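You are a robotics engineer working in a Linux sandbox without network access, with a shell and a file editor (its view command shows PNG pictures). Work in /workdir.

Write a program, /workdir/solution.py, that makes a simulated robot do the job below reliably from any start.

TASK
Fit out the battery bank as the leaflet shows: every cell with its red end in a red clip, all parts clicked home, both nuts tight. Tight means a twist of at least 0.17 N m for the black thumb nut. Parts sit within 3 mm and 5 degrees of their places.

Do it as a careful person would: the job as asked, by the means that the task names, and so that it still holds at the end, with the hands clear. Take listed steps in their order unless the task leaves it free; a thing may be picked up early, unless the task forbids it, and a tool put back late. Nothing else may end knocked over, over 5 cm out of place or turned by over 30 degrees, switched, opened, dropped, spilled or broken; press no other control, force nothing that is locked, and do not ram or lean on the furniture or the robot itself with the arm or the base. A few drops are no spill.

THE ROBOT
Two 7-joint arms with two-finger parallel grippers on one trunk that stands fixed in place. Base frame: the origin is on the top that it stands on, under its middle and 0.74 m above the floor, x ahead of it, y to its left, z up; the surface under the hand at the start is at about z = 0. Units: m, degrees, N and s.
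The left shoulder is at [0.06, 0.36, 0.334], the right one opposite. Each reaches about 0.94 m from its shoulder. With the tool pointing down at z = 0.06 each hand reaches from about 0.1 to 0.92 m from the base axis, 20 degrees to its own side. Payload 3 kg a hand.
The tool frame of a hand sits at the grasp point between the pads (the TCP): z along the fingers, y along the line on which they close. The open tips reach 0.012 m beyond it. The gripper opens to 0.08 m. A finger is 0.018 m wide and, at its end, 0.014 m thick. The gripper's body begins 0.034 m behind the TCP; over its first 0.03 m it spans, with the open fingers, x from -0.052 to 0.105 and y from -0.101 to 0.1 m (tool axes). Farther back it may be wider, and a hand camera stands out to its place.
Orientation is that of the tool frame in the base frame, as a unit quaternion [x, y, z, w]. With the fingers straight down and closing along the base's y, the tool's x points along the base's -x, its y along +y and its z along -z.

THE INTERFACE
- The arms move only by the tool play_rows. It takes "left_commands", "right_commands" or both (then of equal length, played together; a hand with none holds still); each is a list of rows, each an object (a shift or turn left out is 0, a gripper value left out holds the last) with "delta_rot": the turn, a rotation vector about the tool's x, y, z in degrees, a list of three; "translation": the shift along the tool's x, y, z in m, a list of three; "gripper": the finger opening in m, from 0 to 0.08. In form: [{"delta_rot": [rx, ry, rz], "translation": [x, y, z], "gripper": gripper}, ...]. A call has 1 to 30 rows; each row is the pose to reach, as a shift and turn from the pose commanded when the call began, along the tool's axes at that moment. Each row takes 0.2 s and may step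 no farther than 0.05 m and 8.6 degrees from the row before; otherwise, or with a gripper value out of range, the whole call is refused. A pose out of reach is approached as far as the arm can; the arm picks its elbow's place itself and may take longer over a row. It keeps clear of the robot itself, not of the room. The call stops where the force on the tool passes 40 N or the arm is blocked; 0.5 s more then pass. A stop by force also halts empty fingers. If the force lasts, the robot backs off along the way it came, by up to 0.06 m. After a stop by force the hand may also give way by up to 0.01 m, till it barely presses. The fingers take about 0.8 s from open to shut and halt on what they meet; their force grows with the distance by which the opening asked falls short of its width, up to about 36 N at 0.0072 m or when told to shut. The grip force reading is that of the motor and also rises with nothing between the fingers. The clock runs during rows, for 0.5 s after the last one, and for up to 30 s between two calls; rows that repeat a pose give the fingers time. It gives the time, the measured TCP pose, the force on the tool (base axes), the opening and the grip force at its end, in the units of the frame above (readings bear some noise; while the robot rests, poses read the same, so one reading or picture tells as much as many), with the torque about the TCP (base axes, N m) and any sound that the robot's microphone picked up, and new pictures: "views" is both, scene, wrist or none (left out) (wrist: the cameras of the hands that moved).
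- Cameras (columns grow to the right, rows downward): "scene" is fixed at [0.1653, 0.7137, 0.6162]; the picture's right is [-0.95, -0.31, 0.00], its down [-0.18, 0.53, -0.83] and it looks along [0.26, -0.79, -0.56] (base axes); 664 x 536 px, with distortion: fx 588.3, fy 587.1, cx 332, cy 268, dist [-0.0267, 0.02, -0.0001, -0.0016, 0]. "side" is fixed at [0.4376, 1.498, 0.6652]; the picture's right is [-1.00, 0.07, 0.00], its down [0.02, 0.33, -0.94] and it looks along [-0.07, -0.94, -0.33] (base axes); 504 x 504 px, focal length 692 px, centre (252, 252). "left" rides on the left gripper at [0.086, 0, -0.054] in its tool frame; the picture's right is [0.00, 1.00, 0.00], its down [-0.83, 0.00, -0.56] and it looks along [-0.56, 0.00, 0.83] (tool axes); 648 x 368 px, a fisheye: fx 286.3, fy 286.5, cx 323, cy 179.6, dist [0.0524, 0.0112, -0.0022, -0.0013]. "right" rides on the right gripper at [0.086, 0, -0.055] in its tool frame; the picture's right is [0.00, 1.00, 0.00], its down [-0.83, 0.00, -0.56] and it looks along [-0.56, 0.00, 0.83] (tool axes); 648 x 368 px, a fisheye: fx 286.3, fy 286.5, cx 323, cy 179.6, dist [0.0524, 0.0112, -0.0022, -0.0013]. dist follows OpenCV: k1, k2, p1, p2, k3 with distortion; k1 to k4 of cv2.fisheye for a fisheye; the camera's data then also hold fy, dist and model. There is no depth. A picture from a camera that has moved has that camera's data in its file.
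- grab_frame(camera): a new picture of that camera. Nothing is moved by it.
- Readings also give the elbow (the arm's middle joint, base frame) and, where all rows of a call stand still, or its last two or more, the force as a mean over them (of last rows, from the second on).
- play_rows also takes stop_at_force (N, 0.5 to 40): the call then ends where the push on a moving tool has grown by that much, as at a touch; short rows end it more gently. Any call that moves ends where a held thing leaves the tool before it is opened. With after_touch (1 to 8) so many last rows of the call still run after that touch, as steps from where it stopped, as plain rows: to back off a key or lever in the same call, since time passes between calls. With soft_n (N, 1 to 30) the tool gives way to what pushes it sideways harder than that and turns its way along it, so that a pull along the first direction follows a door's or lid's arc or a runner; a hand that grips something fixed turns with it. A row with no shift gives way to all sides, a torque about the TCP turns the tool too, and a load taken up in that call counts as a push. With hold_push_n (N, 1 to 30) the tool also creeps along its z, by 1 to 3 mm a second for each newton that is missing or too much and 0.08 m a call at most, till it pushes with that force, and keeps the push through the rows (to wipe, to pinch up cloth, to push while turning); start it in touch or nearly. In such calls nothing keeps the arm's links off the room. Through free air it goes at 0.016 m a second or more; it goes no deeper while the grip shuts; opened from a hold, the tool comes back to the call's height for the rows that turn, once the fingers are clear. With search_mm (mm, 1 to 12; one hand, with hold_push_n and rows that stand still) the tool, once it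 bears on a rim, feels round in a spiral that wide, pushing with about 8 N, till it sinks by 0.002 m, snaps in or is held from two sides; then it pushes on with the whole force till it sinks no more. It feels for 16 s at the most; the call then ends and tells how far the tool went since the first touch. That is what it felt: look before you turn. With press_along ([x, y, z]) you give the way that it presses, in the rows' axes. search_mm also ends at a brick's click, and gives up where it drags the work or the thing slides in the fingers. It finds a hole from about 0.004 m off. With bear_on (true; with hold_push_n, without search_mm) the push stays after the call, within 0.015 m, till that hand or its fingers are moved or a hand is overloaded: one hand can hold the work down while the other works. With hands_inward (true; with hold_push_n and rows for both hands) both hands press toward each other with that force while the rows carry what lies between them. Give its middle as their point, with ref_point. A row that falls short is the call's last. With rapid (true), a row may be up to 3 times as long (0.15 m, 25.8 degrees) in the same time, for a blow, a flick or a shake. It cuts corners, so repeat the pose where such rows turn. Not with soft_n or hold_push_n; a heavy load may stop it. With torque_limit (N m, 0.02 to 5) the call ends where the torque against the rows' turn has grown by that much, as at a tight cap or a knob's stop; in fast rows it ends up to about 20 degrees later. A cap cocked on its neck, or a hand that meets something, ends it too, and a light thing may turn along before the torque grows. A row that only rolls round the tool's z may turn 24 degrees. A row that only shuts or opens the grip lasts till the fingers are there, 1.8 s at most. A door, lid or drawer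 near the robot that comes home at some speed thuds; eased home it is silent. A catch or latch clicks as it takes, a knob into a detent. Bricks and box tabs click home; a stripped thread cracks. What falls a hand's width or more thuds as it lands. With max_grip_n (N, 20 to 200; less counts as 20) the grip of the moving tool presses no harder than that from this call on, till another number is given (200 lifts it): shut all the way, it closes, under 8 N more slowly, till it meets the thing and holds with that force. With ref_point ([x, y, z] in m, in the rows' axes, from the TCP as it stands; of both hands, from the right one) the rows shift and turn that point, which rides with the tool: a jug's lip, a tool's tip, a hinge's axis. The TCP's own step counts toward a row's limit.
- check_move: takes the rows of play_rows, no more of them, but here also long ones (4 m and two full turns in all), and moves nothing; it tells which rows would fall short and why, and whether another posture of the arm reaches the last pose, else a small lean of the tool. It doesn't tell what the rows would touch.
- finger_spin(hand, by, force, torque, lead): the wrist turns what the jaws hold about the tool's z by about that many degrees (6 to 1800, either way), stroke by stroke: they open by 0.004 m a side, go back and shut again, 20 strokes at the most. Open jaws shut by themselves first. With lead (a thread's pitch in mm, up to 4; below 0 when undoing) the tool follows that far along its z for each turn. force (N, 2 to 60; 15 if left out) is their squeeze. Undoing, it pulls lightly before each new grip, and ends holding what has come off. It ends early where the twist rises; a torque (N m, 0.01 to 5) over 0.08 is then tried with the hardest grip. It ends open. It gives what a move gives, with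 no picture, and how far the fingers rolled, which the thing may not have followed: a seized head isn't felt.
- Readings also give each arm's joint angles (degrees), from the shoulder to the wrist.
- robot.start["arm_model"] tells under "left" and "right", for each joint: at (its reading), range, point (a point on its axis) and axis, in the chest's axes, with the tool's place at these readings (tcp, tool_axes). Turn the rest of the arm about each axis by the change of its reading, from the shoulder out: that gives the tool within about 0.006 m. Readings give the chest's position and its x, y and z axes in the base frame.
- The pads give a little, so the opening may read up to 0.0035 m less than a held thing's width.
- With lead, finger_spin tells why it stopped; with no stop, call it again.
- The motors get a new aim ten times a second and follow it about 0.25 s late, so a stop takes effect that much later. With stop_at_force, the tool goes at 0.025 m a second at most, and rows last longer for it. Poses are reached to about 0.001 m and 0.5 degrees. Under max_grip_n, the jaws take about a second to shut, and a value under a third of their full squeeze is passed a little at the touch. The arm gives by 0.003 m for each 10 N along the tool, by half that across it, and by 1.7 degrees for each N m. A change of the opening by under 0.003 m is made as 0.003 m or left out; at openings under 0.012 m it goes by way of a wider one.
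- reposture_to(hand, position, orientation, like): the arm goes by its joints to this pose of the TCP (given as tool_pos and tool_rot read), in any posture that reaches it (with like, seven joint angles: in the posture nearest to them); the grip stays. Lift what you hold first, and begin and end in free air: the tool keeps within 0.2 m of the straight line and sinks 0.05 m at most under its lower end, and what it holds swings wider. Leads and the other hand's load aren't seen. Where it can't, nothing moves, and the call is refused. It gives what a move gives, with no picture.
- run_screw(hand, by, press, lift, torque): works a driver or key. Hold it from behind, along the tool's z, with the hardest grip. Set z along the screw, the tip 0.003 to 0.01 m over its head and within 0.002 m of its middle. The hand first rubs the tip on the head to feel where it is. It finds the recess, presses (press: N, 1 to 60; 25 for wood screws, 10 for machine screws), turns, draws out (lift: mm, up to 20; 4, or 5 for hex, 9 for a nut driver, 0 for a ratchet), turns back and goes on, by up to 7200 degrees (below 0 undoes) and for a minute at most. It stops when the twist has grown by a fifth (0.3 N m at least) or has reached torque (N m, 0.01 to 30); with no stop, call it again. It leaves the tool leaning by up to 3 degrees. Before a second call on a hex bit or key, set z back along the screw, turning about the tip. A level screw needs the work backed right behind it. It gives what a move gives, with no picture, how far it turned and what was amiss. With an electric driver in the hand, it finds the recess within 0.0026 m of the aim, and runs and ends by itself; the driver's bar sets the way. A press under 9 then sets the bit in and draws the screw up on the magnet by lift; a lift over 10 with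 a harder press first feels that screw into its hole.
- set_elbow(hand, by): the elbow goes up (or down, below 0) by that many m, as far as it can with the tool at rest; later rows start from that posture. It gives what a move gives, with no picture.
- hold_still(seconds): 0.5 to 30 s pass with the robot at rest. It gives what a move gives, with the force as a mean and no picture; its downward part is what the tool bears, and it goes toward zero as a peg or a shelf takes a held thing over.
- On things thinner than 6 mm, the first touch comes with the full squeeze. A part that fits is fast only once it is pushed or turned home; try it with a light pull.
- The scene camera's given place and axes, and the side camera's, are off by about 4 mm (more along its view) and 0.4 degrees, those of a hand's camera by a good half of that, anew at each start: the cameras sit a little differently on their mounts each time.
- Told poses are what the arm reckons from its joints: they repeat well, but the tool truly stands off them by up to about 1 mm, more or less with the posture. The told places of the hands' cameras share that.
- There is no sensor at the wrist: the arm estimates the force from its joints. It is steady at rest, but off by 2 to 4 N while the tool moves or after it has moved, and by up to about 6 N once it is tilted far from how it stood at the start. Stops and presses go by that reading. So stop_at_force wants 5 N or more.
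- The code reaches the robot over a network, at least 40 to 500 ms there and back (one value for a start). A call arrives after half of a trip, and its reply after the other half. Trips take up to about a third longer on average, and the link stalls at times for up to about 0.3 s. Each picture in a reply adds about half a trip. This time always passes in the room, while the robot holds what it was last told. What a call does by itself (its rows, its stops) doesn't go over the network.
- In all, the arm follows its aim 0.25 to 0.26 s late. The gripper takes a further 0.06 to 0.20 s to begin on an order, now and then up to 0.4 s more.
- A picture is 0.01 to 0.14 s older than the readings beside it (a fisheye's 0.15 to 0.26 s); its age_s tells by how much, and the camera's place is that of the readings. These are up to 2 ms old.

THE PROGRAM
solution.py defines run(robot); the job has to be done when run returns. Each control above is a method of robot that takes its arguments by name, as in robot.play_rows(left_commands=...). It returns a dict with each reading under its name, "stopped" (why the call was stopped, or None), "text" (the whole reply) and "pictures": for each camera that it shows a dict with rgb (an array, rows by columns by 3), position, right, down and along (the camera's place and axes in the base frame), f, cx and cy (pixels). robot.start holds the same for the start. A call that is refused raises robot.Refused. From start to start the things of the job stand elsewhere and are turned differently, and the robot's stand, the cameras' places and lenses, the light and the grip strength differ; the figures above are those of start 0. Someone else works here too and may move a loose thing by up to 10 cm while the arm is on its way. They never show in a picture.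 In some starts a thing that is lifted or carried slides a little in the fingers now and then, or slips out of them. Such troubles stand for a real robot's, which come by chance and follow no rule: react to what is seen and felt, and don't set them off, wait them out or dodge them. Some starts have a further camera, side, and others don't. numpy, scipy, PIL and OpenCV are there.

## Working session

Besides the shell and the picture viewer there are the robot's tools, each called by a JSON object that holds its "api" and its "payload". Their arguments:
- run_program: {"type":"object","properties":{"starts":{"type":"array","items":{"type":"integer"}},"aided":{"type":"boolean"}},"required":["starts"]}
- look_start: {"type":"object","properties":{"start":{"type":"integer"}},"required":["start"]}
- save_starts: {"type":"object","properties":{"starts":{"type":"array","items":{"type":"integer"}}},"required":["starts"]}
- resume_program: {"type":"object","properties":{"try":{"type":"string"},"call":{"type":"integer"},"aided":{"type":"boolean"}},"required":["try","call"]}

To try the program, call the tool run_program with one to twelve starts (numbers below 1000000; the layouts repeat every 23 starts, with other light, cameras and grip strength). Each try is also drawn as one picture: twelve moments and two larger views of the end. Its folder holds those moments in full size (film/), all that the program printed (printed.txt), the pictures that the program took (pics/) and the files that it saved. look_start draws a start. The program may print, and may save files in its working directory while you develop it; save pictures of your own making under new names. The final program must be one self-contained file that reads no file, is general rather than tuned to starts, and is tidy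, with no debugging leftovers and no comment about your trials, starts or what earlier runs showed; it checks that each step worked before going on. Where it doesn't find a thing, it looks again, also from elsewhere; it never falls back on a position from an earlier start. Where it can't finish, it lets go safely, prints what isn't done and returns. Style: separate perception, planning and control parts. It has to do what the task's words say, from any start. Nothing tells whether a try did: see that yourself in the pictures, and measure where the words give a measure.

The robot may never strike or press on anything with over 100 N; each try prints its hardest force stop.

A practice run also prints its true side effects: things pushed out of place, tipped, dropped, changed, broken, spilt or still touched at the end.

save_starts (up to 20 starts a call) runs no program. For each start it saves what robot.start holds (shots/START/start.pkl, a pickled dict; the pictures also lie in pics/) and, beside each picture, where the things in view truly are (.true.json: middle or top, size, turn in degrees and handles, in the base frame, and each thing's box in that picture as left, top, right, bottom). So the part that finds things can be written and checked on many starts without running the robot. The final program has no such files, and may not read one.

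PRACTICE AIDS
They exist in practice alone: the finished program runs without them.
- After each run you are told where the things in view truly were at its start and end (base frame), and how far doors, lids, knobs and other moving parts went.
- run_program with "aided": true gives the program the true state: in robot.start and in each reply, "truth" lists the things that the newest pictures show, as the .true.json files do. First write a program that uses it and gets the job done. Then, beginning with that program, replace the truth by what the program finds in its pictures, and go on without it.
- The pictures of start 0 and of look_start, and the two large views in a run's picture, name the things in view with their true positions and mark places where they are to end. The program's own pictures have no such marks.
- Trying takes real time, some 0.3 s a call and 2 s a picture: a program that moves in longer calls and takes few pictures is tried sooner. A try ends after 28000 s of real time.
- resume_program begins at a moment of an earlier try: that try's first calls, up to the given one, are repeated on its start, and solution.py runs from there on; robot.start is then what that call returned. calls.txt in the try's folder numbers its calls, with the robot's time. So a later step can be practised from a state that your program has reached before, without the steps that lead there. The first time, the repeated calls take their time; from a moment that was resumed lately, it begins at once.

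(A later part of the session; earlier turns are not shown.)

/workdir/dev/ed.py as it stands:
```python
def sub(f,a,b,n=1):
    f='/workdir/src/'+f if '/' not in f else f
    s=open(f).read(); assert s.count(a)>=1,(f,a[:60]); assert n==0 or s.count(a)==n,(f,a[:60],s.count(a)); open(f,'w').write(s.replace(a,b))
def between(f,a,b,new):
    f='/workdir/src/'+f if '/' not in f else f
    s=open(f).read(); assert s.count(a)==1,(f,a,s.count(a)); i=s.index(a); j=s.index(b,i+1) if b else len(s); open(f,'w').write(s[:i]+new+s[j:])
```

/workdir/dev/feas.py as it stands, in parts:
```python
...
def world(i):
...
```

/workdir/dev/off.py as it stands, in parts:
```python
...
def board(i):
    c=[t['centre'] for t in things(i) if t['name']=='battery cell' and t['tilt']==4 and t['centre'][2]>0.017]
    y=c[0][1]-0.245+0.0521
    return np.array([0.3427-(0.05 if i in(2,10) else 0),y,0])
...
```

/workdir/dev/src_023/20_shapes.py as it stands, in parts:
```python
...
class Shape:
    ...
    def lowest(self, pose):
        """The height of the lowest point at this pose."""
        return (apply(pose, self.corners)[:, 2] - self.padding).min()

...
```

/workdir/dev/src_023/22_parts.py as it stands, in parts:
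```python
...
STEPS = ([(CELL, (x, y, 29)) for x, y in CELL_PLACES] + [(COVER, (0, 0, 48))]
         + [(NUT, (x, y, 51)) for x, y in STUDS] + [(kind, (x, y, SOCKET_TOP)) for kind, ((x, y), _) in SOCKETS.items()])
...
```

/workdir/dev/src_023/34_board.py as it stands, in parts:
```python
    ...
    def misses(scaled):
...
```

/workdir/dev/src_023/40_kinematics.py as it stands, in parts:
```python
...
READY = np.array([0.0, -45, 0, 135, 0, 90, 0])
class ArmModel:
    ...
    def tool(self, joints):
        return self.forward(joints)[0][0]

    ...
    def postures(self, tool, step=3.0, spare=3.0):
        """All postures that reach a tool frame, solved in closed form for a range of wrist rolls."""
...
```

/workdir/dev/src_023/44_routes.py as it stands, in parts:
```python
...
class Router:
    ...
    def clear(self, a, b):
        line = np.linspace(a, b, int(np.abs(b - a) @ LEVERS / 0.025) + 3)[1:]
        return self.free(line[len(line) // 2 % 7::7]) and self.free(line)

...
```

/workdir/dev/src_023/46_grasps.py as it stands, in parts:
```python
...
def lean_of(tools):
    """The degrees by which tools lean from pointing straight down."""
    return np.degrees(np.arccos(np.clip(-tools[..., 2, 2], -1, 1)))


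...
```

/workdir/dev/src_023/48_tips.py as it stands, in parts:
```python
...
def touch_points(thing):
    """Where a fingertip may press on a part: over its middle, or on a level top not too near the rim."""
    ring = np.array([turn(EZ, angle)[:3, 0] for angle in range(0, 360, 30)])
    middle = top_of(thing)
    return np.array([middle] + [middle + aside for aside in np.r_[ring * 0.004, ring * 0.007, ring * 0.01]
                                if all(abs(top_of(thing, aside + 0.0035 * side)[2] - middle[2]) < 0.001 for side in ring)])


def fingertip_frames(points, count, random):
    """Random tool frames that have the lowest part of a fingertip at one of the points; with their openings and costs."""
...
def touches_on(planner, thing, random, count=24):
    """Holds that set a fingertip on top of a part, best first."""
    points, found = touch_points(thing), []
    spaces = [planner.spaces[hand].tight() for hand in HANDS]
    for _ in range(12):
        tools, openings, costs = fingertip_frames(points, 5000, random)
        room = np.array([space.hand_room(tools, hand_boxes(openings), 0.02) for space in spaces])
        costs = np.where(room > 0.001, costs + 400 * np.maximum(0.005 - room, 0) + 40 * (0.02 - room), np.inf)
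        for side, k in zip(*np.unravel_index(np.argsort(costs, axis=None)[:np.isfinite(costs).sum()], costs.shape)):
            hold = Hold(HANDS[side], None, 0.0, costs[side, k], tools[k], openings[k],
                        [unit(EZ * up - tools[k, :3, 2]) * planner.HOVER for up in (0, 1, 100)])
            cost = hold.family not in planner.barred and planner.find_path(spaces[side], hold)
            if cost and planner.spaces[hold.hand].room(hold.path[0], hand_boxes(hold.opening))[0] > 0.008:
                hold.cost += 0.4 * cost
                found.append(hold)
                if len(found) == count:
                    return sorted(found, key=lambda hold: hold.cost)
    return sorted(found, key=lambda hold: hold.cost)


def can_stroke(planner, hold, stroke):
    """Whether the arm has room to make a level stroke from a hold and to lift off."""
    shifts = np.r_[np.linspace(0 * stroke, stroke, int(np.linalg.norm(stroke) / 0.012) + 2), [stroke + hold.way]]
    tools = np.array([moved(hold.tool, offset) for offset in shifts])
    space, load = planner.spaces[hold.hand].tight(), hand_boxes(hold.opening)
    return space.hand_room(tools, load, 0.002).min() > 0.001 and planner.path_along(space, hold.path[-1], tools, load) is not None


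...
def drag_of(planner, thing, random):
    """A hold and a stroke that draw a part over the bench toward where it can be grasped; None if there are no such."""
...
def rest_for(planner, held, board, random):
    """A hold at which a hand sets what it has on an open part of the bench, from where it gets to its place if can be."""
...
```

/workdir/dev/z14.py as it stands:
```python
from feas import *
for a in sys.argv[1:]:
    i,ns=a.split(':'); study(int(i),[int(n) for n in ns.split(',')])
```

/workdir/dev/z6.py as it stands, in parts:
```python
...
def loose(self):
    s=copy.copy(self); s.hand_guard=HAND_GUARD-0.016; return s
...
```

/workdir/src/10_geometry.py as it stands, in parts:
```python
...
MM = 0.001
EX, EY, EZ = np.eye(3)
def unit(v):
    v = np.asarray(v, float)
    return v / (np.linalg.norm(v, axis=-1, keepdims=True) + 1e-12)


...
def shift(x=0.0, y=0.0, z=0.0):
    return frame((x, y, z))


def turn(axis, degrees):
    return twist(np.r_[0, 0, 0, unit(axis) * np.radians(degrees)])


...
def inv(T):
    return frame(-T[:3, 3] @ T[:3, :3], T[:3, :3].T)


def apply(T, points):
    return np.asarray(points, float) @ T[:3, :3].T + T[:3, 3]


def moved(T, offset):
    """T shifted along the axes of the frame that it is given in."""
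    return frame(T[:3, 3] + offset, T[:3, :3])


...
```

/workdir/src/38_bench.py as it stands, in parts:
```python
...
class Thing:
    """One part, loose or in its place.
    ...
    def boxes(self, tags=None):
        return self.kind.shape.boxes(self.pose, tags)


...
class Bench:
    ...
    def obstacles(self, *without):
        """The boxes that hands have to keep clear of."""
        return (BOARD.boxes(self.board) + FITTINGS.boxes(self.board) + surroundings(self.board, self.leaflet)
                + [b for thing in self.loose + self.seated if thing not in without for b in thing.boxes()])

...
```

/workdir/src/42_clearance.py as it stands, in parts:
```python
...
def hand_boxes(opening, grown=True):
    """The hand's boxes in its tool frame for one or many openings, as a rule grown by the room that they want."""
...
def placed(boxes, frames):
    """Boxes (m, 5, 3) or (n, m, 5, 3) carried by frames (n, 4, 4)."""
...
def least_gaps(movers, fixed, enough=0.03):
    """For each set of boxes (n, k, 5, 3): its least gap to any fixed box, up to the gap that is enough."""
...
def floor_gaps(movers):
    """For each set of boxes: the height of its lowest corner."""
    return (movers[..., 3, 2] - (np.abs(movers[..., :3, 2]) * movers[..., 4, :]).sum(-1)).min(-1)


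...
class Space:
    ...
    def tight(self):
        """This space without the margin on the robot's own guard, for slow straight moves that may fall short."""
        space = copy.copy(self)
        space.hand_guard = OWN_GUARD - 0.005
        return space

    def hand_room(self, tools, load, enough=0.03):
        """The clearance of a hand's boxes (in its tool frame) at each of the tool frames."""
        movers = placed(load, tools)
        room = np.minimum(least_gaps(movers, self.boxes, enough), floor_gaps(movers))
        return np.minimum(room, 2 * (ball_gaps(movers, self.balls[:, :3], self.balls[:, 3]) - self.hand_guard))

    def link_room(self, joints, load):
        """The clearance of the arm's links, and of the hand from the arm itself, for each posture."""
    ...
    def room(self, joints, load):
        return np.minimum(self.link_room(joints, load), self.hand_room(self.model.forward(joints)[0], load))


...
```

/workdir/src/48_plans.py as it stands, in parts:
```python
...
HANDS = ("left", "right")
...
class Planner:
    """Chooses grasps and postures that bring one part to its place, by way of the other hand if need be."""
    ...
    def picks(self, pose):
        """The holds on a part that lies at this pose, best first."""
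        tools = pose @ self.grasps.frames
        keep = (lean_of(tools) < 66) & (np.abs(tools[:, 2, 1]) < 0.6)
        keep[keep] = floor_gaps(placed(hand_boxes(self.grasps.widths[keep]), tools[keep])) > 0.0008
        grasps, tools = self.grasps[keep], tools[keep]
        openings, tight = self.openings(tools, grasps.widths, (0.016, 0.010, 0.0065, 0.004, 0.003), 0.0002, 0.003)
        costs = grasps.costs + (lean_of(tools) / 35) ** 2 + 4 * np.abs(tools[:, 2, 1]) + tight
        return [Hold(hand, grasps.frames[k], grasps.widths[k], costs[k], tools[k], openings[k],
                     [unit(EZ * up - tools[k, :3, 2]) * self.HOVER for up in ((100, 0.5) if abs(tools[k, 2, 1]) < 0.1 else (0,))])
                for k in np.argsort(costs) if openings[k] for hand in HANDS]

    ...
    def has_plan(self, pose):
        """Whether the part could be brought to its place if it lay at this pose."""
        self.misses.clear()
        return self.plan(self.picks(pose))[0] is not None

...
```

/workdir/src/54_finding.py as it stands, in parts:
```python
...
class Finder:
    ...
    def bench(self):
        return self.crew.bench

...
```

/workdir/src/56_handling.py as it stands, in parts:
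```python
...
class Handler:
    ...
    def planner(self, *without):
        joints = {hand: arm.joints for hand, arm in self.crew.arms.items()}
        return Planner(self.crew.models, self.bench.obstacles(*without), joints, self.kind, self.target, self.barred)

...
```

```bash
cd /workdir/dev; export OMP_NUM_THREADS=1 OPENBLAS_NUM_THREADS=1; cat > z20.py <<'E'
from feas import *
from feas import _M
np.set_printoptions(precision=0,suppress=True,linewidth=200)
i=int(sys.argv[1]); n=int(sys.argv[2]); bench=world(i)
kind,pl=STEPS[n]; l=next(t for t in bench.loose if t.kind is kind)
for k,p in STEPS[:int(sys.argv[3])]:
    bench.seated.append(Thing(k,bench.board@shift(*np.array(p)*MM))); bench.loose.remove(next(t for t in bench.loose if t.kind is k))
P=Planner(_M,bench.obstacles(l),{h:READY for h in HANDS},kind,bench.board@shift(*np.array(pl)*MM))
rnd=np.random.default_rng(0); pts=touch_points(l); print(len(pts))
for hand in HANDS:
  sp=P.spaces[hand].tight(); res=[]; tot=0
  for _ in range(30):
    tools,op,c=fingertip_frames(pts,5000,rnd); room=sp.hand_room(tools,hand_boxes(op),0.02)
    for k in np.flatnonzero(room>-0.004):
        tot+=1
        Q=sp.model.postures(tools[k],1,1.5)
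        if len(Q):
            Q=Q[::max(1,len(Q)//40)]; lr=sp.link_room(Q,hand_boxes(op[k])); j=lr.argmax(); res.append((min(lr[j],room[k]),room[k],lr[j],tools[k],op[k],Q[j]))
  print(hand,tot,len(res))
  for r in sorted(res,key=lambda r:-r[0])[:7]: print('  ',np.array(r[:3])*1000,'z',r[3][:3,2]*100,'x',r[3][:3,0]*100,r[4],r[5])
E
python z20.py 4 13 13 & python z20.py 4 13 0 > /tmp/o2; wait; cat /tmp/o2
```

```text
33
left 169 166
   [ 3.  3. 46.] z [-17. -36. -92.] x [-79. -50.  34.] 0.08 [-129.  -66. -147.   76.  -24.   29.  116.]
   [ 2.  2. 17.] z [ -7.  24. -97.] x [ 95. -29. -14.] 0.08 [ 35.  93.  83.  70. -83.  94. -92.]
   [ 2.  2. 44.] z [-12.  32. -94.] x [-81.  52.  28.] 0.08 [ 42.  94.  83.  57. -80. 100.  64.]
   [ 1.  1. 41.] z [ -7.  18. -98.] x [ 91. -38. -14.] 0.08 [-146.  -93.  -99.   73.  -83.   90.  -98.]
   [ 1.  1. 26.] z [  4.  13. -99.] x [ 96. -29.  -0.] 0.08 [-137.  -64. -134.   84.  -52.   63.  -92.]
   [ 1.  1. 34.] z [-34. -47. -82.] x [-76. -37.  53.] 0.08 [ 34.  82.  57.  77. -47.  30. 116.]
   [ 1.  1. 29.] z [ -2.  15. -99.] x [ 94. -32.  -7.] 0.08 [-143.  -74. -120.   80.  -63.   73.  -94.]
right 1125 909
   [7. 7. 7.] z [ -8.  37. -92.] x [-81.  51.  28.] 0.08 [ 123.  -29. -148.  161. -160.   -9. -192.]
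   [7. 7. 7.] z [  3. -13. -99.] x [97. 25. -0.] 0.08 [   8.   13.  -25.  169. -161.    5.  -50.]
   [7. 7. 9.] z [  4. -13. -99.] x [96. 28. -0.] 0.08 [   4.   12.  -24.  169. -162.    5.  -52.]
   [ 7.  7. 11.] z [  5. -13. -99.] x [93. 38. -0.] 0.08 [   3.   12.  -22.  168. -162.    5.  -58.]
   [7. 7. 8.] z [ -6.  38. -92.] x [-79.  55.  28.] 0.08 [ 120.  -29. -148.  161. -161.   -9. -190.]
   [7. 7. 7.] z [ -5.  29. -96.] x [-81.  55.  21.] 0.08 [ 126.  -21. -118.  170.  128.   -2.  -86.]
   [7. 7. 7.] z [  5.  20. -98.] x [ 97. -23.  -0.] 0.08 [-25.  13.  41. 170. 157.   6.  50.]
33
left 693 556
   [ 9.  9. 60.] z [ -8. -33. -94.] x [ 90.  37. -21.] 0.08 [ 47.  70.  42.  74. -48.  35. -58.]
   [ 9.  9. 57.] z [-18. -29. -94.] x [ 90.  35. -28.] 0.08 [ 44.  77.  51.  69. -49.  42. -64.]
   [ 9.  9. 57.] z [-18. -29. -94.] x [ 90.  33. -28.] 0.08 [-136.  -77. -129.   69.  -50.   43.  -64.]
   [ 9.  9. 57.] z [-20. -28. -94.] x [ 92.  28. -28.] 0.08 [-134.  -74. -134.   71.  -42.   40.  -70.]
   [ 9.  9. 60.] z [ -9. -33. -94.] x [ 92.  34. -21.] 0.08 [-131.  -68. -142.   76.  -41.   32.  -64.]
   [ 8.  8. 11.] z [-11.  37. -92.] x [ 85. -44. -28.] 0.08 [-134.  -91. -100.   52.  -76.  102. -112.]
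   [ 7.  7. 46.] z [-14.  31. -94.] x [ 85. -44. -28.] 0.08 [  42.   95.   86.   56.  -81.  100. -110.]
right 2679 1666
   [ 9.  9. 17.] z [-13.  37. -92.] x [ 96. -19. -21.] 0.08 [-65.  32.  61. 164. 143. -11.  44.]
   [ 9.  9. 16.] z [  2. -39. -92.] x [ 82.  54. -21.] 0.08 [-107.  -29.  143.  164.  161.   -6.   22.]
   [ 9.  9. 15.] z [  4. -45. -89.] x [ 85.  49. -21.] 0.08 [ -97.  -33.  115.  167. -142.   -7.  -50.]
   [ 9.  9. 18.] z [-12.  37. -92.] x [ 96. -20. -21.] 0.08 [-65.  32.  61. 164. 143. -11.  44.]
   [ 9.  9. 21.] z [ -5. -24. -97.] x [ 91.  38. -14.] 0.08 [  43.   20.  -49.  166. -155.   -2.  -52.]
   [ 9.  9. 26.] z [ -7.  33. -94.] x [ 90. -39. -21.] 0.08 [ 121.  -27. -121.  166.  145.   -6.   58.]
   [ 9.  9. 14.] z [  1. -22. -98.] x [93. 37. -7.] 0.08 [-143.  -16.  134.  168. -156.    2.  -54.]
```

```bash
cd /workdir/dev; export OMP_NUM_THREADS=1 OPENBLAS_NUM_THREADS=1; cat > z21.py <<'E'
from feas import *
from feas import _M
np.set_printoptions(precision=0,suppress=True,linewidth=200)
i=int(sys.argv[1]); n=int(sys.argv[2]); bench=world(i)
kind,pl=STEPS[n]; l=next(t for t in bench.loose if t.kind is kind)
for k,p in STEPS[:n]:
    bench.seated.append(Thing(k,bench.board@shift(*np.array(p)*MM))); bench.loose.remove(next(t for t in bench.loose if t.kind is k))
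P=Planner(_M,bench.obstacles(l),{h:READY for h in HANDS},kind,bench.board@shift(*np.array(pl)*MM))
rnd=np.random.default_rng(0); t0=time.time()
T=touches_on(P,l,rnd); print(len(T),time.time()-t0)
for h in T[:12]:
    print(h.hand[0],'z',h.tool[:3,2]*100,'x',h.tool[:3,0]*100,h.opening,h.way*1000,h.path[-1],'%.1f'%h.cost,[(a,max([0]+[d for d in (12,25,50,100,150,200) if can_stroke(P,h,turn(EZ,a)[:3,0]*d*MM)])) for a in (70,90,110,250,270,290)])
t0=time.time(); d=drag_of(P,l,rnd); print(d and (d[0].hand,d[1]*1000),time.time()-t0)
E
python z21.py 4 13 & python z21.py 17 13 > /tmp/o2; wait; cat /tmp/o2
```

```text
0 21.275342226028442
None 22.545422554016113
24 1.2617278099060059
r z [   0.   -0. -100.] x [-59.  81.  -0.] 0.0 [-0.  0. 50.] [-35.  31.   0. 130.  -0.  19.  19.] 1.1 [(70, 25), (90, 100), (110, 25), (250, 12), (270, 12), (290, 25)]
r z [   0.    0. -100.] x [-98. -22.  -0.] 0.0 [-0. -0. 50.] [-35.  31.   0. 130.  -0.  19. -48.] 1.1 [(70, 100), (90, 200), (110, 100), (250, 12), (270, 12), (290, 200)]
r z [   0.    0. -100.] x [-97. -22.  -0.] 0.0 [-0. -0. 50.] [-35.  31.   0. 130.  -1.  19. -48.] 1.1 [(70, 100), (90, 200), (110, 100), (250, 12), (270, 12), (290, 200)]
r z [   0.    0. -100.] x [-81. -59.  -0.] 0.0 [-0. -0. 50.] [-35.  31.   0. 130.  -0.  19. -70.] 1.1 [(70, 50), (90, 200), (110, 25), (250, 12), (270, 12), (290, 200)]
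r z [  -0.   -0. -100.] x [70. 72. -0.] 0.0 [ 0.  0. 50.] [-34.  31.  -1. 130.   2.  19.  98.] 1.1 [(70, 25), (90, 150), (110, 12), (250, 12), (270, 25), (290, 25)]
r z [  -0.   -0. -100.] x [71. 70. -0.] 0.0 [ 0.  0. 50.] [-35.  31.   0. 130.  -0.  19. 100.] 1.1 [(70, 25), (90, 150), (110, 25), (250, 12), (270, 25), (290, 25)]
r z [  -0.   -0. -100.] x [71. 70. -0.] 0.0 [ 0.  0. 50.] [-35.  31.   0. 130.  -0.  19. 100.] 1.1 [(70, 25), (90, 150), (110, 25), (250, 12), (270, 25), (290, 25)]
r z [  -0.   -0. -100.] x [76. 65. -0.] 0.0 [ 0.  0. 50.] [-30.  31.  -4. 130.   7.  19. 100.] 1.1 [(70, 25), (90, 150), (110, 25), (250, 12), (270, 25), (290, 25)]
r z [   0.   -0. -100.] x [-83.  56.  -0.] 0.0 [-0.  0. 50.] [-35.  31.   0. 130.  -1.  19.  -0.] 1.2 [(70, 50), (90, 200), (110, 50), (250, 12), (270, 12), (290, 25)]
r z [   0.   -0. -100.] x [-80.  60.  -0.] 0.0 [-0.  0. 50.] [-33.  31.  -2. 130.   3.  19.   0.] 1.2 [(70, 50), (90, 200), (110, 50), (250, 12), (270, 12), (290, 25)]
r z [   0.   -0. -100.] x [-79.  61.  -0.] 0.0 [-0.  0. 50.] [-32.  31.  -2. 130.   3.  19.   0.] 1.2 [(70, 50), (90, 200), (110, 50), (250, 12), (270, 12), (290, 25)]
r z [   0.    0. -100.] x [-100.   -7.   -0.] 0.0 [-0. -0. 50.] [-35.  31.   0. 130.  -0.  19. -39.] 1.2 [(70, 100), (90, 200), (110, 50), (250, 12), (270, 12), (290, 200)]
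('right', array([ 4., 44.,  0.])) 1.276155710220337
```

```bash
cd /workdir/dev; export OMP_NUM_THREADS=1 OPENBLAS_NUM_THREADS=1; cat > z22.py <<'E'
from feas import *
from feas import _M
np.set_printoptions(precision=1,suppress=True,linewidth=200)
i=17; n=13; bench=world(i)
kind,pl=STEPS[n]; l=next(t for t in bench.loose if t.kind is kind)
for k,p in STEPS[:n]:
    bench.seated.append(Thing(k,bench.board@shift(*np.array(p)*MM))); bench.loose.remove(next(t for t in bench.loose if t.kind is k))
P=Planner(_M,bench.obstacles(l),{h:READY for h in HANDS},kind,bench.board@shift(*np.array(pl)*MM))
print(l.pose, apply(inv(bench.board),bench.leaflet[:3,3])*1000)
for d in (0,44,100,150):
    pose=moved(l.pose,np.array([0,d*MM,0])); pk=P.picks(pose); tools=pose@P.grasps.frames
    keep = (lean_of(tools) < 66) & (np.abs(tools[:, 2, 1]) < 0.6)
    fg=floor_gaps(placed(hand_boxes(P.grasps.widths[keep]), tools[keep]))
    print(d,len(pk),keep.sum(),(fg>0.0008).sum(),sum(map(P.reaches,pk[:200])),P.has_plan(pose))
    T=tools[keep][fg>0.0008]; W=P.grasps.widths[keep][fg>0.0008]
    mv=placed(hand_boxes(W[:1]+0.004),T[:1])
    g=[least_gaps(mv,b[None],0.01)[0] for b in P.boxes]; j=np.argmin(g); print('   ',g[j],apply(inv(bench.board),P.boxes[j][3])*1000,P.boxes[j][4]*1000)
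E
python z22.py; sed -n 1,108p ../src/22_parts.py
```

```text
[[ 1.  -0.   0.3  0.5]
 [-0.3 -0.   1.  -0.7]
 [ 0.  -1.  -0.   0. ]
 [ 0.   0.   0.   1. ]] [242.6 -42.1  -0.1]
0 0 314 50 0 False
    -0.005101602297787208 [  32.  -186.6   39.5] [14. 14. 13.]
44 0 314 50 0 False
    -0.003682478463167868 [  32.  -137.8   39.5] [14. 14. 13.]
100 0 314 50 0 False
    -0.00411542484605562 [-0.   0.  49.5] [ 52.  106.    1.5]
150 0 314 50 0 False
    -0.004115552878344888 [-0.   0.  49.5] [ 52.  106.    1.5]
# ======================================================================================
# The things of the job (mm). A part's frame is upright when the part is in its place; the
# board's frame lies on the bench under the middle of the six cells, with the fuses toward -x.
# ======================================================================================

class Kind:
    """A kind of part: its shape, its colour and the turns that leave it the same.

    Each pinch is a closing axis with the middle and size of the box whose two faces the pads may touch;
    a makeshift pinch serves only to pick the part up from a tight place.
    The sketch is a few plain solids about the part's middle that stand for it in a first search.
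    """

    def __init__(self, name, solids, colour, pinches=None, twins=(np.eye(4),), sketch=None, makeshift=()):
        self.name, self.colour, self.twins, self.makeshift = name, colour, np.array(twins), makeshift
        self.shape = Shape(solids)
        bodies = [s for s in solids if s.tag == "body"]
        self.pinches = pinches or [(axis, s.middle / MM, s.size / MM) for s in bodies for axis in (0, 1)]
        self.middle = (np.min([s.low for s in bodies], 0) + np.max([s.high for s in bodies], 0)) / 2
        self.sketch = sketch or [block((0, 0, 0), bodies[0].size / MM)]
        self.size = np.ptp(np.concatenate([s.corners for s in self.sketch]), axis=0)
        self.radius = np.linalg.norm(self.shape.corners - self.middle, axis=1).max()
        self.pinned = any(s.tag == "pin" for s in solids)
        self.colours = {colour} | {s.colour for s in solids if s.tag == "body" and s.colour}


def turns_about(axis, count):
    return [turn(axis, 360 * k / count) for k in range(count)]


def pins(*rows):
    return [block((x, y, -5), (a, b, 10), "pin", colour="metal") for x, y, a, b in rows]


def prints(height, *rows, colour="other"):
    return [block((x, y, height), (a, b, 0.1), "print", colour=colour) for x, y, a, b in rows]


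def socket(size, *holes):
    return Shape([block((0, 0, -6), (*size, 12), "socket"), *prints(0, *holes)], spacing=1)


def fuse(colour):
    return Kind(colour + " fuse", [block((0, 0, 11), (29, 9, 22), rounding=0.5),
                                   *pins((-8.5, 0, 8.3, 1.5), (8.5, 0, 8.3, 1.5))],
                colour, twins=turns_about(EZ, 2), makeshift=[(2, (0, 0, 6), (14, 1.5, 32))])


def relay(colour):
    return Kind(colour + " relay", [block((0, 0, 13), (28, 28, 26), rounding=0.5),
                                    *pins((4, -8, 6.4, 1.4), (4, 8, 6.4, 1.4), (-8, 0, 1.4, 6.4)),
                                    *prints(26, (-8.5, 0, 5.3, 23))],
                colour)


CELL = Kind("cell", [rod((0, 7.75, 0), 21.2, 54, 1, rounding=0.9), rod((0, -27, 0), 21.2, 15.5, 1, rounding=0.9, colour="red")],
            "teal", [(0, (0, 0, 0), (21.2, 66, 2)), (1, (0, 0, 0), (13, 69.5, 13))], turns_about(EY, 24),
            [rod((0, 7.75, 0), 21.2, 54, 1, sides=8), rod((0, -27, 0), 21.2, 15.5, 1, sides=8, colour="red")])
COVER = Kind("cover", [block((0, 0, 12.5), (12.6, 59.5, 19), rounding=1.8), block((0, 0, 1.5), (104, 212, 3), "clear")],
             "orange", [(0, (0, 0, 12.5), (12.6, 18, 19)), (1, (0, 0, 12.5), (12.6, 59.5, 19))], turns_about(EZ, 2))
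NUT = Kind("nut", [rod((0, 0, 10.2), 23.6, 10.4), rod((0, 0, 2.5), 11, 5, tag="hub"),
                   rod((0, 0, 15.4), 9.9, 0.1, tag="print", colour="other")],
           "black", [(0, (0, 0, 10.2), (23.6, 2, 10.4)), (2, (0, 0, 7.7), (11, 11, 15.4))], turns_about(EZ, 12),
           [rod((0, 0, 0), 23.6, 10.4, sides=8)])
METER = Kind("volt meter", [block((0, 0, 9), (26, 48, 18), rounding=0.8), *pins((4, -11, 4, 12), (-4, 11, 4, 4)),
                            *prints(18, (2.9, 0, 14.2, 40.4), colour="white")], "white")
CHARGER = Kind("charging module", [block((0, 0, 10), (26, 40, 20), rounding=0.8), *pins((4, 9, 4, 12), (-4, -9, 4, 4)),
                                   *prints(20, (3.9, -9.3, 7.8, 14.8), (3.9, 9.3, 7.8, 14.8))], "green")
LINK = Kind("isolator link", [block((0, 0, 6), (30, 16, 12), rounding=1), block((0, 0, 21), (26, 12, 18), rounding=3),
                              *pins((-8, 0, 4, 4), (8, 0, 4, 4))],
            "red", twins=turns_about(EZ, 2), sketch=[block((0, 0, 0), (28, 14, 29.5))],
            makeshift=[(2, (0, 0, 10), (14, 4, 40))])

SOCKET_TOP = 26.5
FUSE_SOCKET = socket((37.5, 18), (-8.5, 0, 11.5, 5.2), (8.5, 0, 11.5, 5.2))
RELAY_SOCKET = socket((34, 34), (4, -8, 10, 5), (4, 8, 10, 5), (-8, 0, 5, 10))
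# Plug-in parts in the leaflet's order, each with its socket's middle and shape.
SOCKETS = {relay("black"): ((32, -137.8), RELAY_SOCKET), relay("purple"): ((32, -186.6), RELAY_SOCKET),
           METER: ((-26, -162), socket((30, 54), (4, -11, 7.5, 16), (-4, 11, 7.7, 7.7))),
           CHARGER: ((-86, -162), socket((30, 46), (4, 9, 7.5, 15.5), (-4, -9, 7.5, 7.5))),
           fuse("yellow"): ((-86, 80), FUSE_SOCKET), fuse("green"): ((-86, 50), FUSE_SOCKET),
           fuse("orange"): ((-86, 20), FUSE_SOCKET), fuse("blue"): ((-86, -10), FUSE_SOCKET),
           LINK: ((-86, -64), socket((37.5, 24), (-8, 0, 7.5, 7.5), (8, 0, 7.5, 7.5)))}
CELL_PLACES = [(x, y) for y in (-40, 40) for x in (-36, 0, 36)]
STUDS = [(0, -94), (0, 94)]
# All steps in the leaflet's order: kind and place.
STEPS = ([(CELL, (x, y, 29)) for x, y in CELL_PLACES] + [(COVER, (0, 0, 48))]
         + [(NUT, (x, y, 51)) for x, y in STUDS] + [(kind, (x, y, SOCKET_TOP)) for kind, ((x, y), _) in SOCKETS.items()])

BOARD_TOP = 15.0
BOARD = Shape([block((-30, -53.5, BOARD_TOP / 2), (188, 330, BOARD_TOP), "plate")]
              + [block((x, y, SOCKET_TOP - 6), shape.solids[0].size / MM, "socket") for (x, y), shape in SOCKETS.values()]
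              + [block((0, y + side * 24.5, 25), (101, 6, 19), "clip") for y in (-40, 40) for side in (-1, 1)]
              + [block((0, y + side * 37.5, 28), (82, 4, 24), "clip") for y in (-40, 40) for side in (-1, 1)]
              + [rod((x, y, 32), 13, 32, tag="post", sides=12) for x, y in STUDS]
              + [rod((x, y, 57), 6, 18, tag="post", sides=12) for x, y in STUDS], spacing=4)
# The white marks between the clips: x, y, and whether the mark is a plus.
MARKS = [(x, y, plus) for x in (-36, 0, 36) for y, plus in ((51, False), (29, True), (-29, False), (-51, True))]

# The fittings beside the board, and the zones round it that the arms stay out of.
FITTINGS = Shape([block((14.5, 192.5, 3.5), (241, 95, 7), "rack"), block((17.5, -318.5, 8.5), (255, 133, 17), "stand")]
                 + [block((14.5, 193 + side * 24, 13), (225, 6, 12), "pegs") for side in (-1, 1)], spacing=4)
WORK_AREA = ((-370, 390), (-582, 345))
TALLEST_PART = 36
KEEP_OUT = [((402, 900), (-900, 1500), (0, 1500)), ((-700, 900), (-900, -590), (0, 1500)),
            ((-108, 188), (297, 1500), (0, 95)), ((230, 410), (355, 1500), (0, 310)), ((-900, -375), (-600, 1500), (-20, 1))]
# The leaflet's frame lies at the middle of its foot, with x toward its back.
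LEAFLET_WIDTH, LEAFLET_HEIGHT, LEAFLET_LEAN = 425, 308, 20
```

```bash
cd /workdir; cat src/36_poses.py
```

```text
# ======================================================================================
# Perception: how a part lies
# ======================================================================================

CUBE_TURNS = np.array([frame(rotation=R) for R in Rotation.create_group("O").as_matrix()])
# How far the colours that the shade takes away can be trusted on upright faces.
SIDES = {"white": 0.25, "black": 0.6, "metal": 0.3}
# How far a part may lie from where it was grasped, in the tool's axes (m and radians).
HELD_SPREAD = np.array([0.0016, 0.0012, 0.0016, 0.006, 0.06, 0.006])
# How far off its reckoned place a camera may be (m).
SLACK = 0.0006


def sketch_merit(kind, views, spot):
    """A function of many frames at the part's middle: the area (mm2) of its colours that it covers, less that of others."""
    layers = []
    for view, solid in itertools.product(views, kind.sketch):
        distance, colour = np.linalg.norm(view.eye - spot), solid.colour or kind.colour
        image = evidence(view, colour) * telling(view, colour, distance - 0.008)
        scale = np.float32((distance / view.focal[0] / MM) ** 2 / len(views))
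        layers.append((view, np.cumsum(image, 1) * scale, solid, SIDES.get(colour, 1.0)))
    return lambda frames: sum(covered(view, sums, solid, frames, sides) for view, sums, solid, sides in layers)


def colour_fit(view, kind, pose):
    """The area (mm2) of the part that this view shows in the right colours less that in others, and the area in sight."""
    points, normals, areas, owners = kind.shape.skin
    eye = apply(inv(pose), view.eye)
    facing = (unit(eye - points) * normals).sum(1)
    chosen = np.flatnonzero(facing > 0.1)
    chosen = chosen[~kind.shape.hides(points[chosen] + normals[chosen] * 2e-5, eye).any(1)]
    pixels = view.project(apply(pose, points[chosen]))
    depth, tone = view.backdrop()
    column, row = np.clip(pixels, 0, [view.width - 1, view.height - 1]).round().astype(int).T
    free = view.inside(pixels) & (depth[row, column] > np.linalg.norm(points[chosen] - eye, axis=1) - 0.004)
    weights, upward = (areas * facing)[chosen] * free, normals[chosen] @ pose[2, :3]
    total = 0.0
    for index, solid in enumerate(kind.shape.solids):
        own, colour = owners[chosen] == index, solid.colour or kind.colour
        if own.any():
            trust = np.clip(SIDES.get(colour, 1) + 1.5 * upward[own], SIDES.get(colour, 1), 1)
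            votes = (-view.sample(pixels[own], evidence(view, kind.colour)) if colour == "other"
                     else view.sample(pixels[own], evidence(view, colour)))
            alike = tone[row[own], column[own]] & TONES.get(colour, TONES[kind.colour]) > 0
            total += weights[own] @ np.where(votes > 0, votes * ~alike, votes * trust)
    return total, weights.sum()


def likelihood(kind, views, pose):
    """How well a pose explains the pictures, in mm2 of colour or their worth in edges."""
    return (sum(colour_fit(view, kind, pose)[0] for view in views) + 3 * support(views, kind.shape, pose).sum()) / len(views)


def lookalikes(kind, pose):
    """The poses at which the part's body fills the same room, one for each way that its pins and print may lie."""
    found = []
    for T in CUBE_TURNS:
        T = frame(kind.middle) @ T @ frame(-kind.middle)
        if (np.abs(np.abs(T[:3, :3]) @ kind.size - kind.size).max() < 0.003
                and not any(np.abs(other @ kind.twins - T).max((1, 2)).min() < 1e-6 for other in found)):
            found.append(T)
    return pose @ np.array(found)


def turned_apart(kind, a, b):
    """The degrees between two poses of a part, less any turn that leaves it the same."""
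    traces = np.einsum("nij,ij->n", (a @ kind.twins)[:, :3, :3], b[:3, :3])
    return np.degrees(np.arccos(np.clip((traces.max() - 1) / 2, -1, 1)))


def on_bench(kind, pose, spread=0.0005):
    """A prior for refine: a part that comes near the bench rests on it."""
    grounded = kind.shape.lowest(pose) < 0.003
    return lambda other: np.array([kind.shape.lowest(other) / spread * grounded])


def polished(kind, views, pose, prior):
    """The pose of a part with due regard for the cameras' small errors, and its likelihood."""
    pose, seen = refine(views, kind.shape, pose, (4, 3, 2, 1.5, 1.5), prior, slack=SLACK)
    return pose, np.mean([likelihood(kind, [view], each) for view, each in zip(views, seen)])


def lying_flat(kind, views, pose, floors):
    """The polished pose and likelihood of a part if it lies still on one face; None if it is tilted off all of them."""
    downs = kind.shape.rests @ pose[:3, :3].T
    down, spot = downs[downs[:, 2].argmin()], apply(pose, kind.middle)
    if down[2] > -np.cos(np.radians(16)):
        return None
    flat = frame(spot) @ turn(np.cross(down, -EZ), np.degrees(np.arccos(min(-down[2], 1)))) @ frame(-spot) @ pose
    sight = np.mean([view.eye - spot for view in views], 0)
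    for _ in range(2):
        rise = ground_under(apply(flat, kind.middle), floors) - kind.shape.lowest(flat)
        flat = moved(flat, sight / sight[2] * rise)

    def prior(other):
        return np.r_[apply(other - flat, kind.middle)[2] / 0.0001, (other[:3, :3] @ flat[2, :3])[:2] / 0.001]

    return polished(kind, views, flat, prior)


def rough_poses(kind, views, spot, level, random, count):
    """Where the part's body may be near a spot: the best pose with each of its axes upright, and leaning ones."""
    merit = sketch_merit(kind, views, spot)
    corners = np.concatenate([solid.corners for solid in kind.sketch])

    def plausible(frames):
        lowest = (frames[:, 2, :3] @ corners.T).min(1) + frames[:, 2, 3]
        return merit(frames) - 6e4 * np.maximum(-lowest, 0) - 2e3 * np.maximum(lowest - level - 0.011, 0)

    poses = []
    for axis in range(4):
        frames = np.array([turn(EZ, yaw) for yaw in random.uniform(0, 360, count)])
        if axis < 3:
            frames = frames @ random.choice(CUBE_TURNS[np.abs(CUBE_TURNS[:, 2, axis]) > 0.5], count)
        else:
            frames[:, :3, :3] = Rotation.random(count, random).as_matrix()
        frames[:, :2, 3] = spot[:2] + random.normal(size=(count, 2)) * 0.005
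        frames[:, 2, 3] = random.choice([0, level, level, level + 0.01, 0.017], count) - (frames[:, 2, :3] @ corners.T).min(1)
        frames = frames[np.argsort(-plausible(frames))[:count // 25]]
        frames, merits = climb(plausible, frames, random, 12, 0.004, 18, EZ if axis < 3 else None)
        poses.append((merits[0], frames[0]))
    pivot = frame(kind.sketch[0].middle)
    frames = np.array([pose @ flip for _, pose in poses for flip in (np.eye(4), pivot @ turn(EZ, 180) @ inv(pivot))[:len(kind.sketch)]])
    frames, merits = climb(plausible, frames, random, 14, 0.003, 12)
    poses += list(zip(merits, frames))[:2]
    best = max(value for value, _ in poses)
    return [pose @ frame(-kind.middle) for value, pose in poses if value >= best - 0.35 * abs(best)]


def fit_part(kind, views, spot, level, random, thorough, guesses=()):
    """Poses of a part that lies near a spot where the ground has this level, with their likelihoods, best first."""
    def ranked(poses):
        heights = np.array([kind.shape.lowest(pose) / MM for pose in poses])
        values = ([likelihood(kind, views, pose) for pose in poses]
                  - 40 * np.maximum(-1.5 - heights, 0) - 12 * np.clip(heights - level / MM - 2, 0, 5))
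        return [(values[k], poses[k]) for k in np.argsort(-values)]

    def settled(pose):
        return refine(views, kind.shape, pose, (4, 3, 2, 1.5, 1.5), on_bench(kind, pose))[0]

    bodies = []
    for pose in rough_poses(kind, views, spot, level, random, 150 if thorough else 75):
        if thorough and kind is not LINK:
            pose = refine(views, kind.shape, pose, (4, 3, 2), tags=["body"])[0]
        if kind is COVER:
            pose = aimed(apply(pose, kind.middle), EZ, pose[:3, 1]) @ frame(-kind.middle)
            pose[2, 3] = max(pose[2, 3], 0)
        if all(turned_apart(kind, other, pose) > 7 or np.linalg.norm(apply(other - pose, kind.middle)) > 0.003
               for body in bodies for other in body):
            bodies.append(lookalikes(kind, pose))
    poses = np.concatenate(bodies)
    heights = np.array([kind.shape.lowest(pose) for pose in poses])
    found = ranked(poses[heights >= min(heights.max(), -0.006)])
    if thorough:
        found = ranked([settled(pose) for pose in [pose for _, pose in found[:7]] + list(guesses)])
        for _ in range(2):
            middle = frame(kind.middle)
            jolts = [middle @ twist(jolt) @ inv(middle) for jolt in random.normal(size=(4, 6)) * ([0.0012] * 3 + [0.08] * 3)]
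            found = sorted(found + ranked([settled(found[0][1] @ jolt) for jolt in jolts]), key=lambda fit: -fit[0])
    return found


def agreement(view, shape, pose):
    """How well a picture bears out a shape's edges at this pose, from -1 to 1."""
    votes = support([view], shape, pose)
    return votes.sum() / (len(votes) + 10)


def fit_held(kind, view, tool, grasp, random):
    """The pose of a part that may have slid and turned between the pads, and the picture's agreement with it."""
    def slide(pose):
        return untwist(inv(tool) @ pose @ grasp) / HELD_SPREAD

    def settled(pose):
        leeway = np.array([1, 0, 1, 0, 1, 0]) * max(np.linalg.norm(slide(pose)[::2]) / 3 - 1, 0) + 1
        pose, (seen,) = refine([view], kind.shape, pose, (5, 4, 3, 2, 1.5, 1.5), lambda other: slide(other) / leeway, slack=0.0002)
        colour = colour_fit(view, kind, seen)[0] * (kind.colour in HUES)
        return support([view], kind.shape, seen).sum() + colour / 6 - 2 * np.minimum(slide(pose) ** 2, 9).sum(), pose, seen

    best = settled(tool @ inv(grasp))
    for count, scale in enumerate((1.2, 1.2, 0.6, 3.5, 3.5, 2.5, 2.5, 1.2, 0.6)):
        if count == 3 and agreement(view, kind.shape, best[2]) > 0.55:
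            break
        jolts = random.normal(size=(5, 6)) * HELD_SPREAD * scale
        best = max([best] + [settled(tool @ twist(jolt) @ inv(tool) @ best[1]) for jolt in jolts], key=lambda fit: fit[0])
    return best[1], agreement(view, kind.shape, best[2])


def fit_shifted(view, shape, pose, spread):
    """The pose of a shape that is turned as thought, but may be shifted by this spread (m, base axes); and the agreement."""
    def prior(other):
        return np.r_[(other - pose)[:3, 3] / spread, untwist(inv(pose) @ other)[3:] / 0.004]

    found, (seen,) = refine([view], shape, pose, (4, 3, 2, 1.5, 1.5), prior, slack=0.0001)
    return found, agreement(view, shape, seen)


def socket_shift(view, shape, place, hiding):
    """How far off its reckoned place a picture shows a socket, past some boxes; nothing if it doesn't show it."""
    view = copy.copy(view)
    view.boxes = np.array(hiding + view.hands)
    seen, agreed = fit_shifted(view, shape, place, np.array([0.001, 0.001, 0.0005]))
    return (seen - place)[:3, 3] * [1, 1, 0] * (agreed > 0.15)


def shows_in_place(view, kind, place):
    """Whether a picture shows a part in its place."""
    pose, (seen,) = refine([view], kind.shape, place, (4, 3, 2, 1.5), near_pose(place, [0.002] * 3 + [0.05] * 3), slack=SLACK)
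    return (is_in_place(kind, pose, place) and agreement(view, kind.shape, seen) > 0.35
            and (kind.colour not in HUES or colour_fit(view, kind, seen)[0] > 0))


def is_in_place(kind, pose, place):
    return np.linalg.norm(apply(pose - place, kind.middle)) < 0.003 and turned_apart(kind, pose, place) < 9
```

```bash
cd /workdir/dev; export OMP_NUM_THREADS=1 OPENBLAS_NUM_THREADS=1; python - <<'E'
from ed import *
sub('48_plans.py',"        tools = pose @ self.grasps.frames\n","        tools = moved(pose, EZ * max(-self.kind.shape.lowest(pose), 0)) @ self.grasps.frames\n")
sub('48_tips.py',"""                        [unit(EZ * up - tools[k, :3, 2]) * planner.HOVER for up in (0, 1, 100)])""","""                        [unit(EZ * up - tools[k, :3, 2]) * planner.HOVER for up in (0, 1, 100)] + slants)""")
sub('48_tips.py',"    spaces = [planner.spaces[hand].tight() for hand in HANDS]\n","    spaces = [planner.spaces[hand].tight() for hand in HANDS]\n    slants = [EZ * 0.028 + turn(EZ, angle)[:3, 0] * 0.03 for angle in range(0, 360, 60)]\n")
sub('48_tips.py',"hand_boxes(hold.opening))[0] > 0.008:","hand_boxes(hold.opening))[0] > 0.005:")
E
python z21.py 4 13 & python z14.py 17:13 > /tmp/o2; wait; cat /tmp/o2
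```

```text
24 21.642943143844604
r z [ -1. -15. -99.] x [93. 36. -7.] 0.08 [30.  0. 28.] [  15.   14.  -33.  169. -155.    3.  -63.] 5.2 [(70, 25), (90, 0), (110, 0), (250, 0), (270, 0), (290, 25)]
r z [  3. -13. -99.] x [97. 25. -0.] 0.08 [30.  0. 28.] [   3.   12.  -23.  169. -158.    5.  -56.] 5.7 [(70, 12), (90, 0), (110, 0), (250, 12), (270, 12), (290, 12)]
r z [  7. -12. -99.] x [-88. -48.  -0.] 0.08 [ 15. -26.  28.] [  -7.   11.  -15.  169. -157.    6.  108.] 5.9 [(70, 0), (90, 0), (110, 0), (250, 0), (270, 0), (290, 12)]
r z [ -1.  16. -99.] x [ 92. -39.  -7.] 0.08 [30.  0. 28.] [-17.  15.  33. 168. 157.   2.  61.] 6.0 [(70, 0), (90, 0), (110, 0), (250, 0), (270, 12), (290, 12)]
r z [ -4. -19. -98.] x [-83. -54.  14.] 0.08 [ 15. -26.  28.] [  29.   18.  -42.  165. -150.   -1.  105.] 6.0 [(70, 0), (90, 0), (110, 0), (250, 0), (270, 0), (290, 25)]
r z [ -1.  15. -99.] x [ 93. -36.  -7.] 0.08 [30.  0. 28.] [-18.  15.  33. 168. 156.   2.  60.] 6.0 [(70, 0), (90, 12), (110, 12), (250, 0), (270, 12), (290, 12)]
r z [  -5.   -8. -100.] x [97. 23. -7.] 0.08 [30.  0. 28.] [ 20.  18. -17. 167. 156.   1.  14.] 6.3 [(70, 0), (90, 0), (110, 0), (250, 0), (270, 100), (290, 0)]
r z [ -2.  15. -99.] x [ 94. -32.  -7.] 0.08 [30.  0. 28.] [-14.  15.  33. 168. 154.   2.  63.] 6.4 [(70, 0), (90, 25), (110, 12), (250, 12), (270, 25), (290, 0)]
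r z [  -5.   -8. -100.] x [97. 24. -7.] 0.08 [30.  0. 28.] [ 20.  18. -17. 167. 156.   1.  14.] 6.4 [(70, 0), (90, 0), (110, 0), (250, 0), (270, 100), (290, 0)]
r z [  -5.    9. -100.] x [ 97. -25.  -7.] 0.08 [30.  0. 28.] [ -20.   18.   17.  167. -155.    1.  -14.] 6.4 [(70, 0), (90, 100), (110, 12), (250, 0), (270, 0), (290, 0)]
r z [   8.   -6. -100.] x [98. 17.  7.] 0.08 [30.  0. 28.] [ -42.   12.   11.  170. -160.    8.  -61.] 6.5 [(70, 0), (90, 0), (110, 0), (250, 12), (270, 12), (290, 0)]
r z [   8.   -5. -100.] x [98. 20.  7.] 0.08 [30.  0. 28.] [ -42.   12.   12.  170. -160.    8.  -62.] 6.6 [(70, 0), (90, 0), (110, 0), (250, 12), (270, 12), (290, 0)]
('right', array([ -18., -211.,    0.])) 36.089924573898315
17 yef:<524 r0:44 XXX(p0 @[ 151 -169])>[10]
```

```bash
cd /workdir/dev; export OMP_NUM_THREADS=1 OPENBLAS_NUM_THREADS=1; cat >> z22.py <<'E'
print(kind.shape.lowest(l.pose), l.pose*1000)
pose=moved(l.pose,np.array([0,0.044,max(-kind.shape.lowest(l.pose),0)])); tools=pose@P.grasps.frames
for k in np.flatnonzero((lean_of(tools)<20)):
    mv=placed(hand_boxes(P.grasps.widths[k:k+1]+0.004),tools[k:k+1])
    if floor_gaps(mv)[0]<-0.001: continue
    g=[least_gaps(mv,b[None],0.01)[0] for b in P.boxes]; j=np.argmin(g)
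    print(P.grasps.widths[k],lean_of(tools[k]).round(),tools[k,:3,0],(floor_gaps(mv)*1000),round(g[j]*1000,1),apply(inv(bench.board),P.boxes[j][3])*1000)
E
python z22.py | tail -42
```

```text
0.029 15.0 [0.3 0.9 0.3] [-0.6] -3.7 [  32.  -137.8   39.5]
0.029 15.0 [0.3 0.9 0.3] [2.8] -5.5 [  32.  -186.6   39.5]
0.029 15.0 [0.3 0.9 0.3] [1.4] -5.5 [  32.  -186.6   39.5]
0.029 15.0 [0.3 0.9 0.3] [-0.6] -5.5 [  32.  -186.6   39.5]
0.029 15.0 [0.3 0.9 0.3] [2.8] -3.7 [  32.  -137.8   39.5]
0.029 15.0 [0.3 0.9 0.3] [1.4] -3.7 [  32.  -137.8   39.5]
0.029 15.0 [0.3 0.9 0.3] [-0.6] -3.7 [  32.  -137.8   39.5]
0.029 15.0 [-0.3 -0.9 -0.3] [2.8] -3.7 [  32.  -137.8   39.5]
0.029 15.0 [-0.3 -0.9 -0.3] [1.4] -3.7 [  32.  -137.8   39.5]
0.029 15.0 [-0.3 -0.9 -0.3] [-0.6] -3.7 [  32.  -137.8   39.5]
0.029 15.0 [-0.3 -0.9 -0.3] [2.8] -5.5 [  32.  -186.6   39.5]
0.029 15.0 [-0.3 -0.9 -0.3] [1.4] -5.5 [  32.  -186.6   39.5]
0.029 15.0 [-0.3 -0.9 -0.3] [-0.6] -5.5 [  32.  -186.6   39.5]
0.029 15.0 [-0.3 -0.9 -0.3] [2.8] -3.7 [  32.  -137.8   39.5]
0.029 15.0 [-0.3 -0.9 -0.3] [1.4] -3.7 [  32.  -137.8   39.5]
0.029 15.0 [-0.3 -0.9 -0.3] [-0.6] -3.7 [  32.  -137.8   39.5]
0.029 15.0 [ 0.3  0.9 -0.3] [2.8] -4.4 [301.1 -42.9 144.6]
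0.029 15.0 [ 0.3  0.9 -0.3] [1.4] -4.8 [301.1 -42.9 144.6]
0.029 15.0 [ 0.3  0.9 -0.3] [-0.6] -5.4 [301.1 -42.9 144.6]
0.029 15.0 [ 0.3  0.9 -0.3] [2.8] -3.6 [301.1 -42.9 144.6]
0.029 15.0 [ 0.3  0.9 -0.3] [1.4] -4.0 [301.1 -42.9 144.6]
0.029 15.0 [ 0.3  0.9 -0.3] [-0.6] -4.5 [301.1 -42.9 144.6]
0.029 15.0 [ 0.3  0.9 -0.3] [2.8] -5.3 [301.1 -42.9 144.6]
0.029 15.0 [ 0.3  0.9 -0.3] [1.4] -5.7 [301.1 -42.9 144.6]
0.029 15.0 [ 0.3  0.9 -0.3] [-0.6] -6.2 [301.1 -42.9 144.6]
0.029 15.0 [-0.3 -0.9  0.3] [2.8] -4.4 [301.1 -42.9 144.6]
0.029 15.0 [-0.3 -0.9  0.3] [1.4] -4.8 [301.1 -42.9 144.6]
0.029 15.0 [-0.3 -0.9  0.3] [-0.6] -5.4 [301.1 -42.9 144.6]
0.029 15.0 [-0.3 -0.9  0.3] [2.8] -3.6 [301.1 -42.9 144.6]
0.029 15.0 [-0.3 -0.9  0.3] [1.4] -4.0 [301.1 -42.9 144.6]
0.029 15.0 [-0.3 -0.9  0.3] [-0.6] -4.5 [301.1 -42.9 144.6]
0.029 15.0 [-0.3 -0.9  0.3] [2.8] -5.3 [301.1 -42.9 144.6]
0.029 15.0 [-0.3 -0.9  0.3] [1.4] -5.7 [301.1 -42.9 144.6]
0.029 15.0 [-0.3 -0.9  0.3] [-0.6] -6.2 [301.1 -42.9 144.6]
0.032 15.0 [-0.9  0.3 -0.3] [-0.9] -28.6 [  32.  -137.8   39.5]
0.032 15.0 [ 0.9 -0.3  0.3] [-0.9] 10.0 [-30.  -53.5   7.5]
0.032 0.0 [-1.   0.3 -0. ] [1.2] -1.3 [  32.  -137.8   39.5]
0.032 0.0 [-1.   0.3 -0. ] [-0.3] -2.8 [  32.  -137.8   39.5]
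0.032 0.0 [ 1.  -0.3  0. ] [1.2] -4.2 [301.1 -42.9 144.6]
0.032 0.0 [ 1.  -0.3  0. ] [-0.3] -4.7 [301.1 -42.9 144.6]
0.032 15.0 [-0.9  0.3  0.3] [-0.9] 10.0 [-30.  -53.5   7.5]
0.032 15.0 [ 0.9 -0.3 -0.3] [-0.9] -22.2 [301.1 -42.9 144.6]
```

```bash
cd /workdir/dev; export OMP_NUM_THREADS=1 OPENBLAS_NUM_THREADS=1; python - <<'E'
from ed import *
between('48_tips.py',"    tried, found = [], []\n","def rest_for(",'''    tried, found = [], []
    for k in np.argsort((cramped + lengths / 0.15)[free]) if touches else ():
        stroke = strokes[free][k]
        if len(tried) == 200 or len(found) == 12:
            break
        if all(np.linalg.norm(stroke - other) > 0.25 * np.linalg.norm(stroke) for other in tried):
            tried.append(stroke)
            if found and not planner.picks(moved(thing.pose, stroke)):
                continue
            hold = next((hold for hold in touches if can_stroke(planner, hold, stroke)), None)
            if hold and planner.has_plan(moved(thing.pose, stroke)):
                return hold, stroke
            found += [(hold, stroke, cramped[free][k])] if hold else []
    return next(((hold, stroke) for hold, stroke, then in found if then < cramped[0, 0] - 0.3), None)


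''')
E
python z14.py 17:13 & python z14.py 4:13 > /tmp/o2; wait; cat /tmp/o2
```

```text
17 yef:<524 XXX(p0 @[ 147 -213])>[16]
4 yef:<131 r6o:108 lrl0/0>[44]
```

```bash
cd /workdir/dev; export OMP_NUM_THREADS=1 OPENBLAS_NUM_THREADS=1; head -7 z22.py > z23.py; cat >> z23.py <<'E'
T=touches_on(P,l,np.random.default_rng(0))
for a in (0,30,60,90,120,150,180,-30):
  for d in (12,20,36,60,100,200):
    st=turn(EZ,a)[:3,0]*d*MM; pose=moved(l.pose,st); pk=P.picks(pose); P.misses.clear()
    print(a,d,sum(can_stroke(P,h,st) for h in T),len(pk),sum(map(P.reaches,pk[:60])),P.has_plan(pose) if pk else '-',end=' | ')
  print()
E
python z23.py
```

```text
Traceback (most recent call last):
  File "/workdir/dev/z23.py", line 8, in <module>
    T=touches_on(P,l,np.random.default_rng(0))
                 ^
NameError: name 'P' is not defined. Did you mean: 'p'?
```

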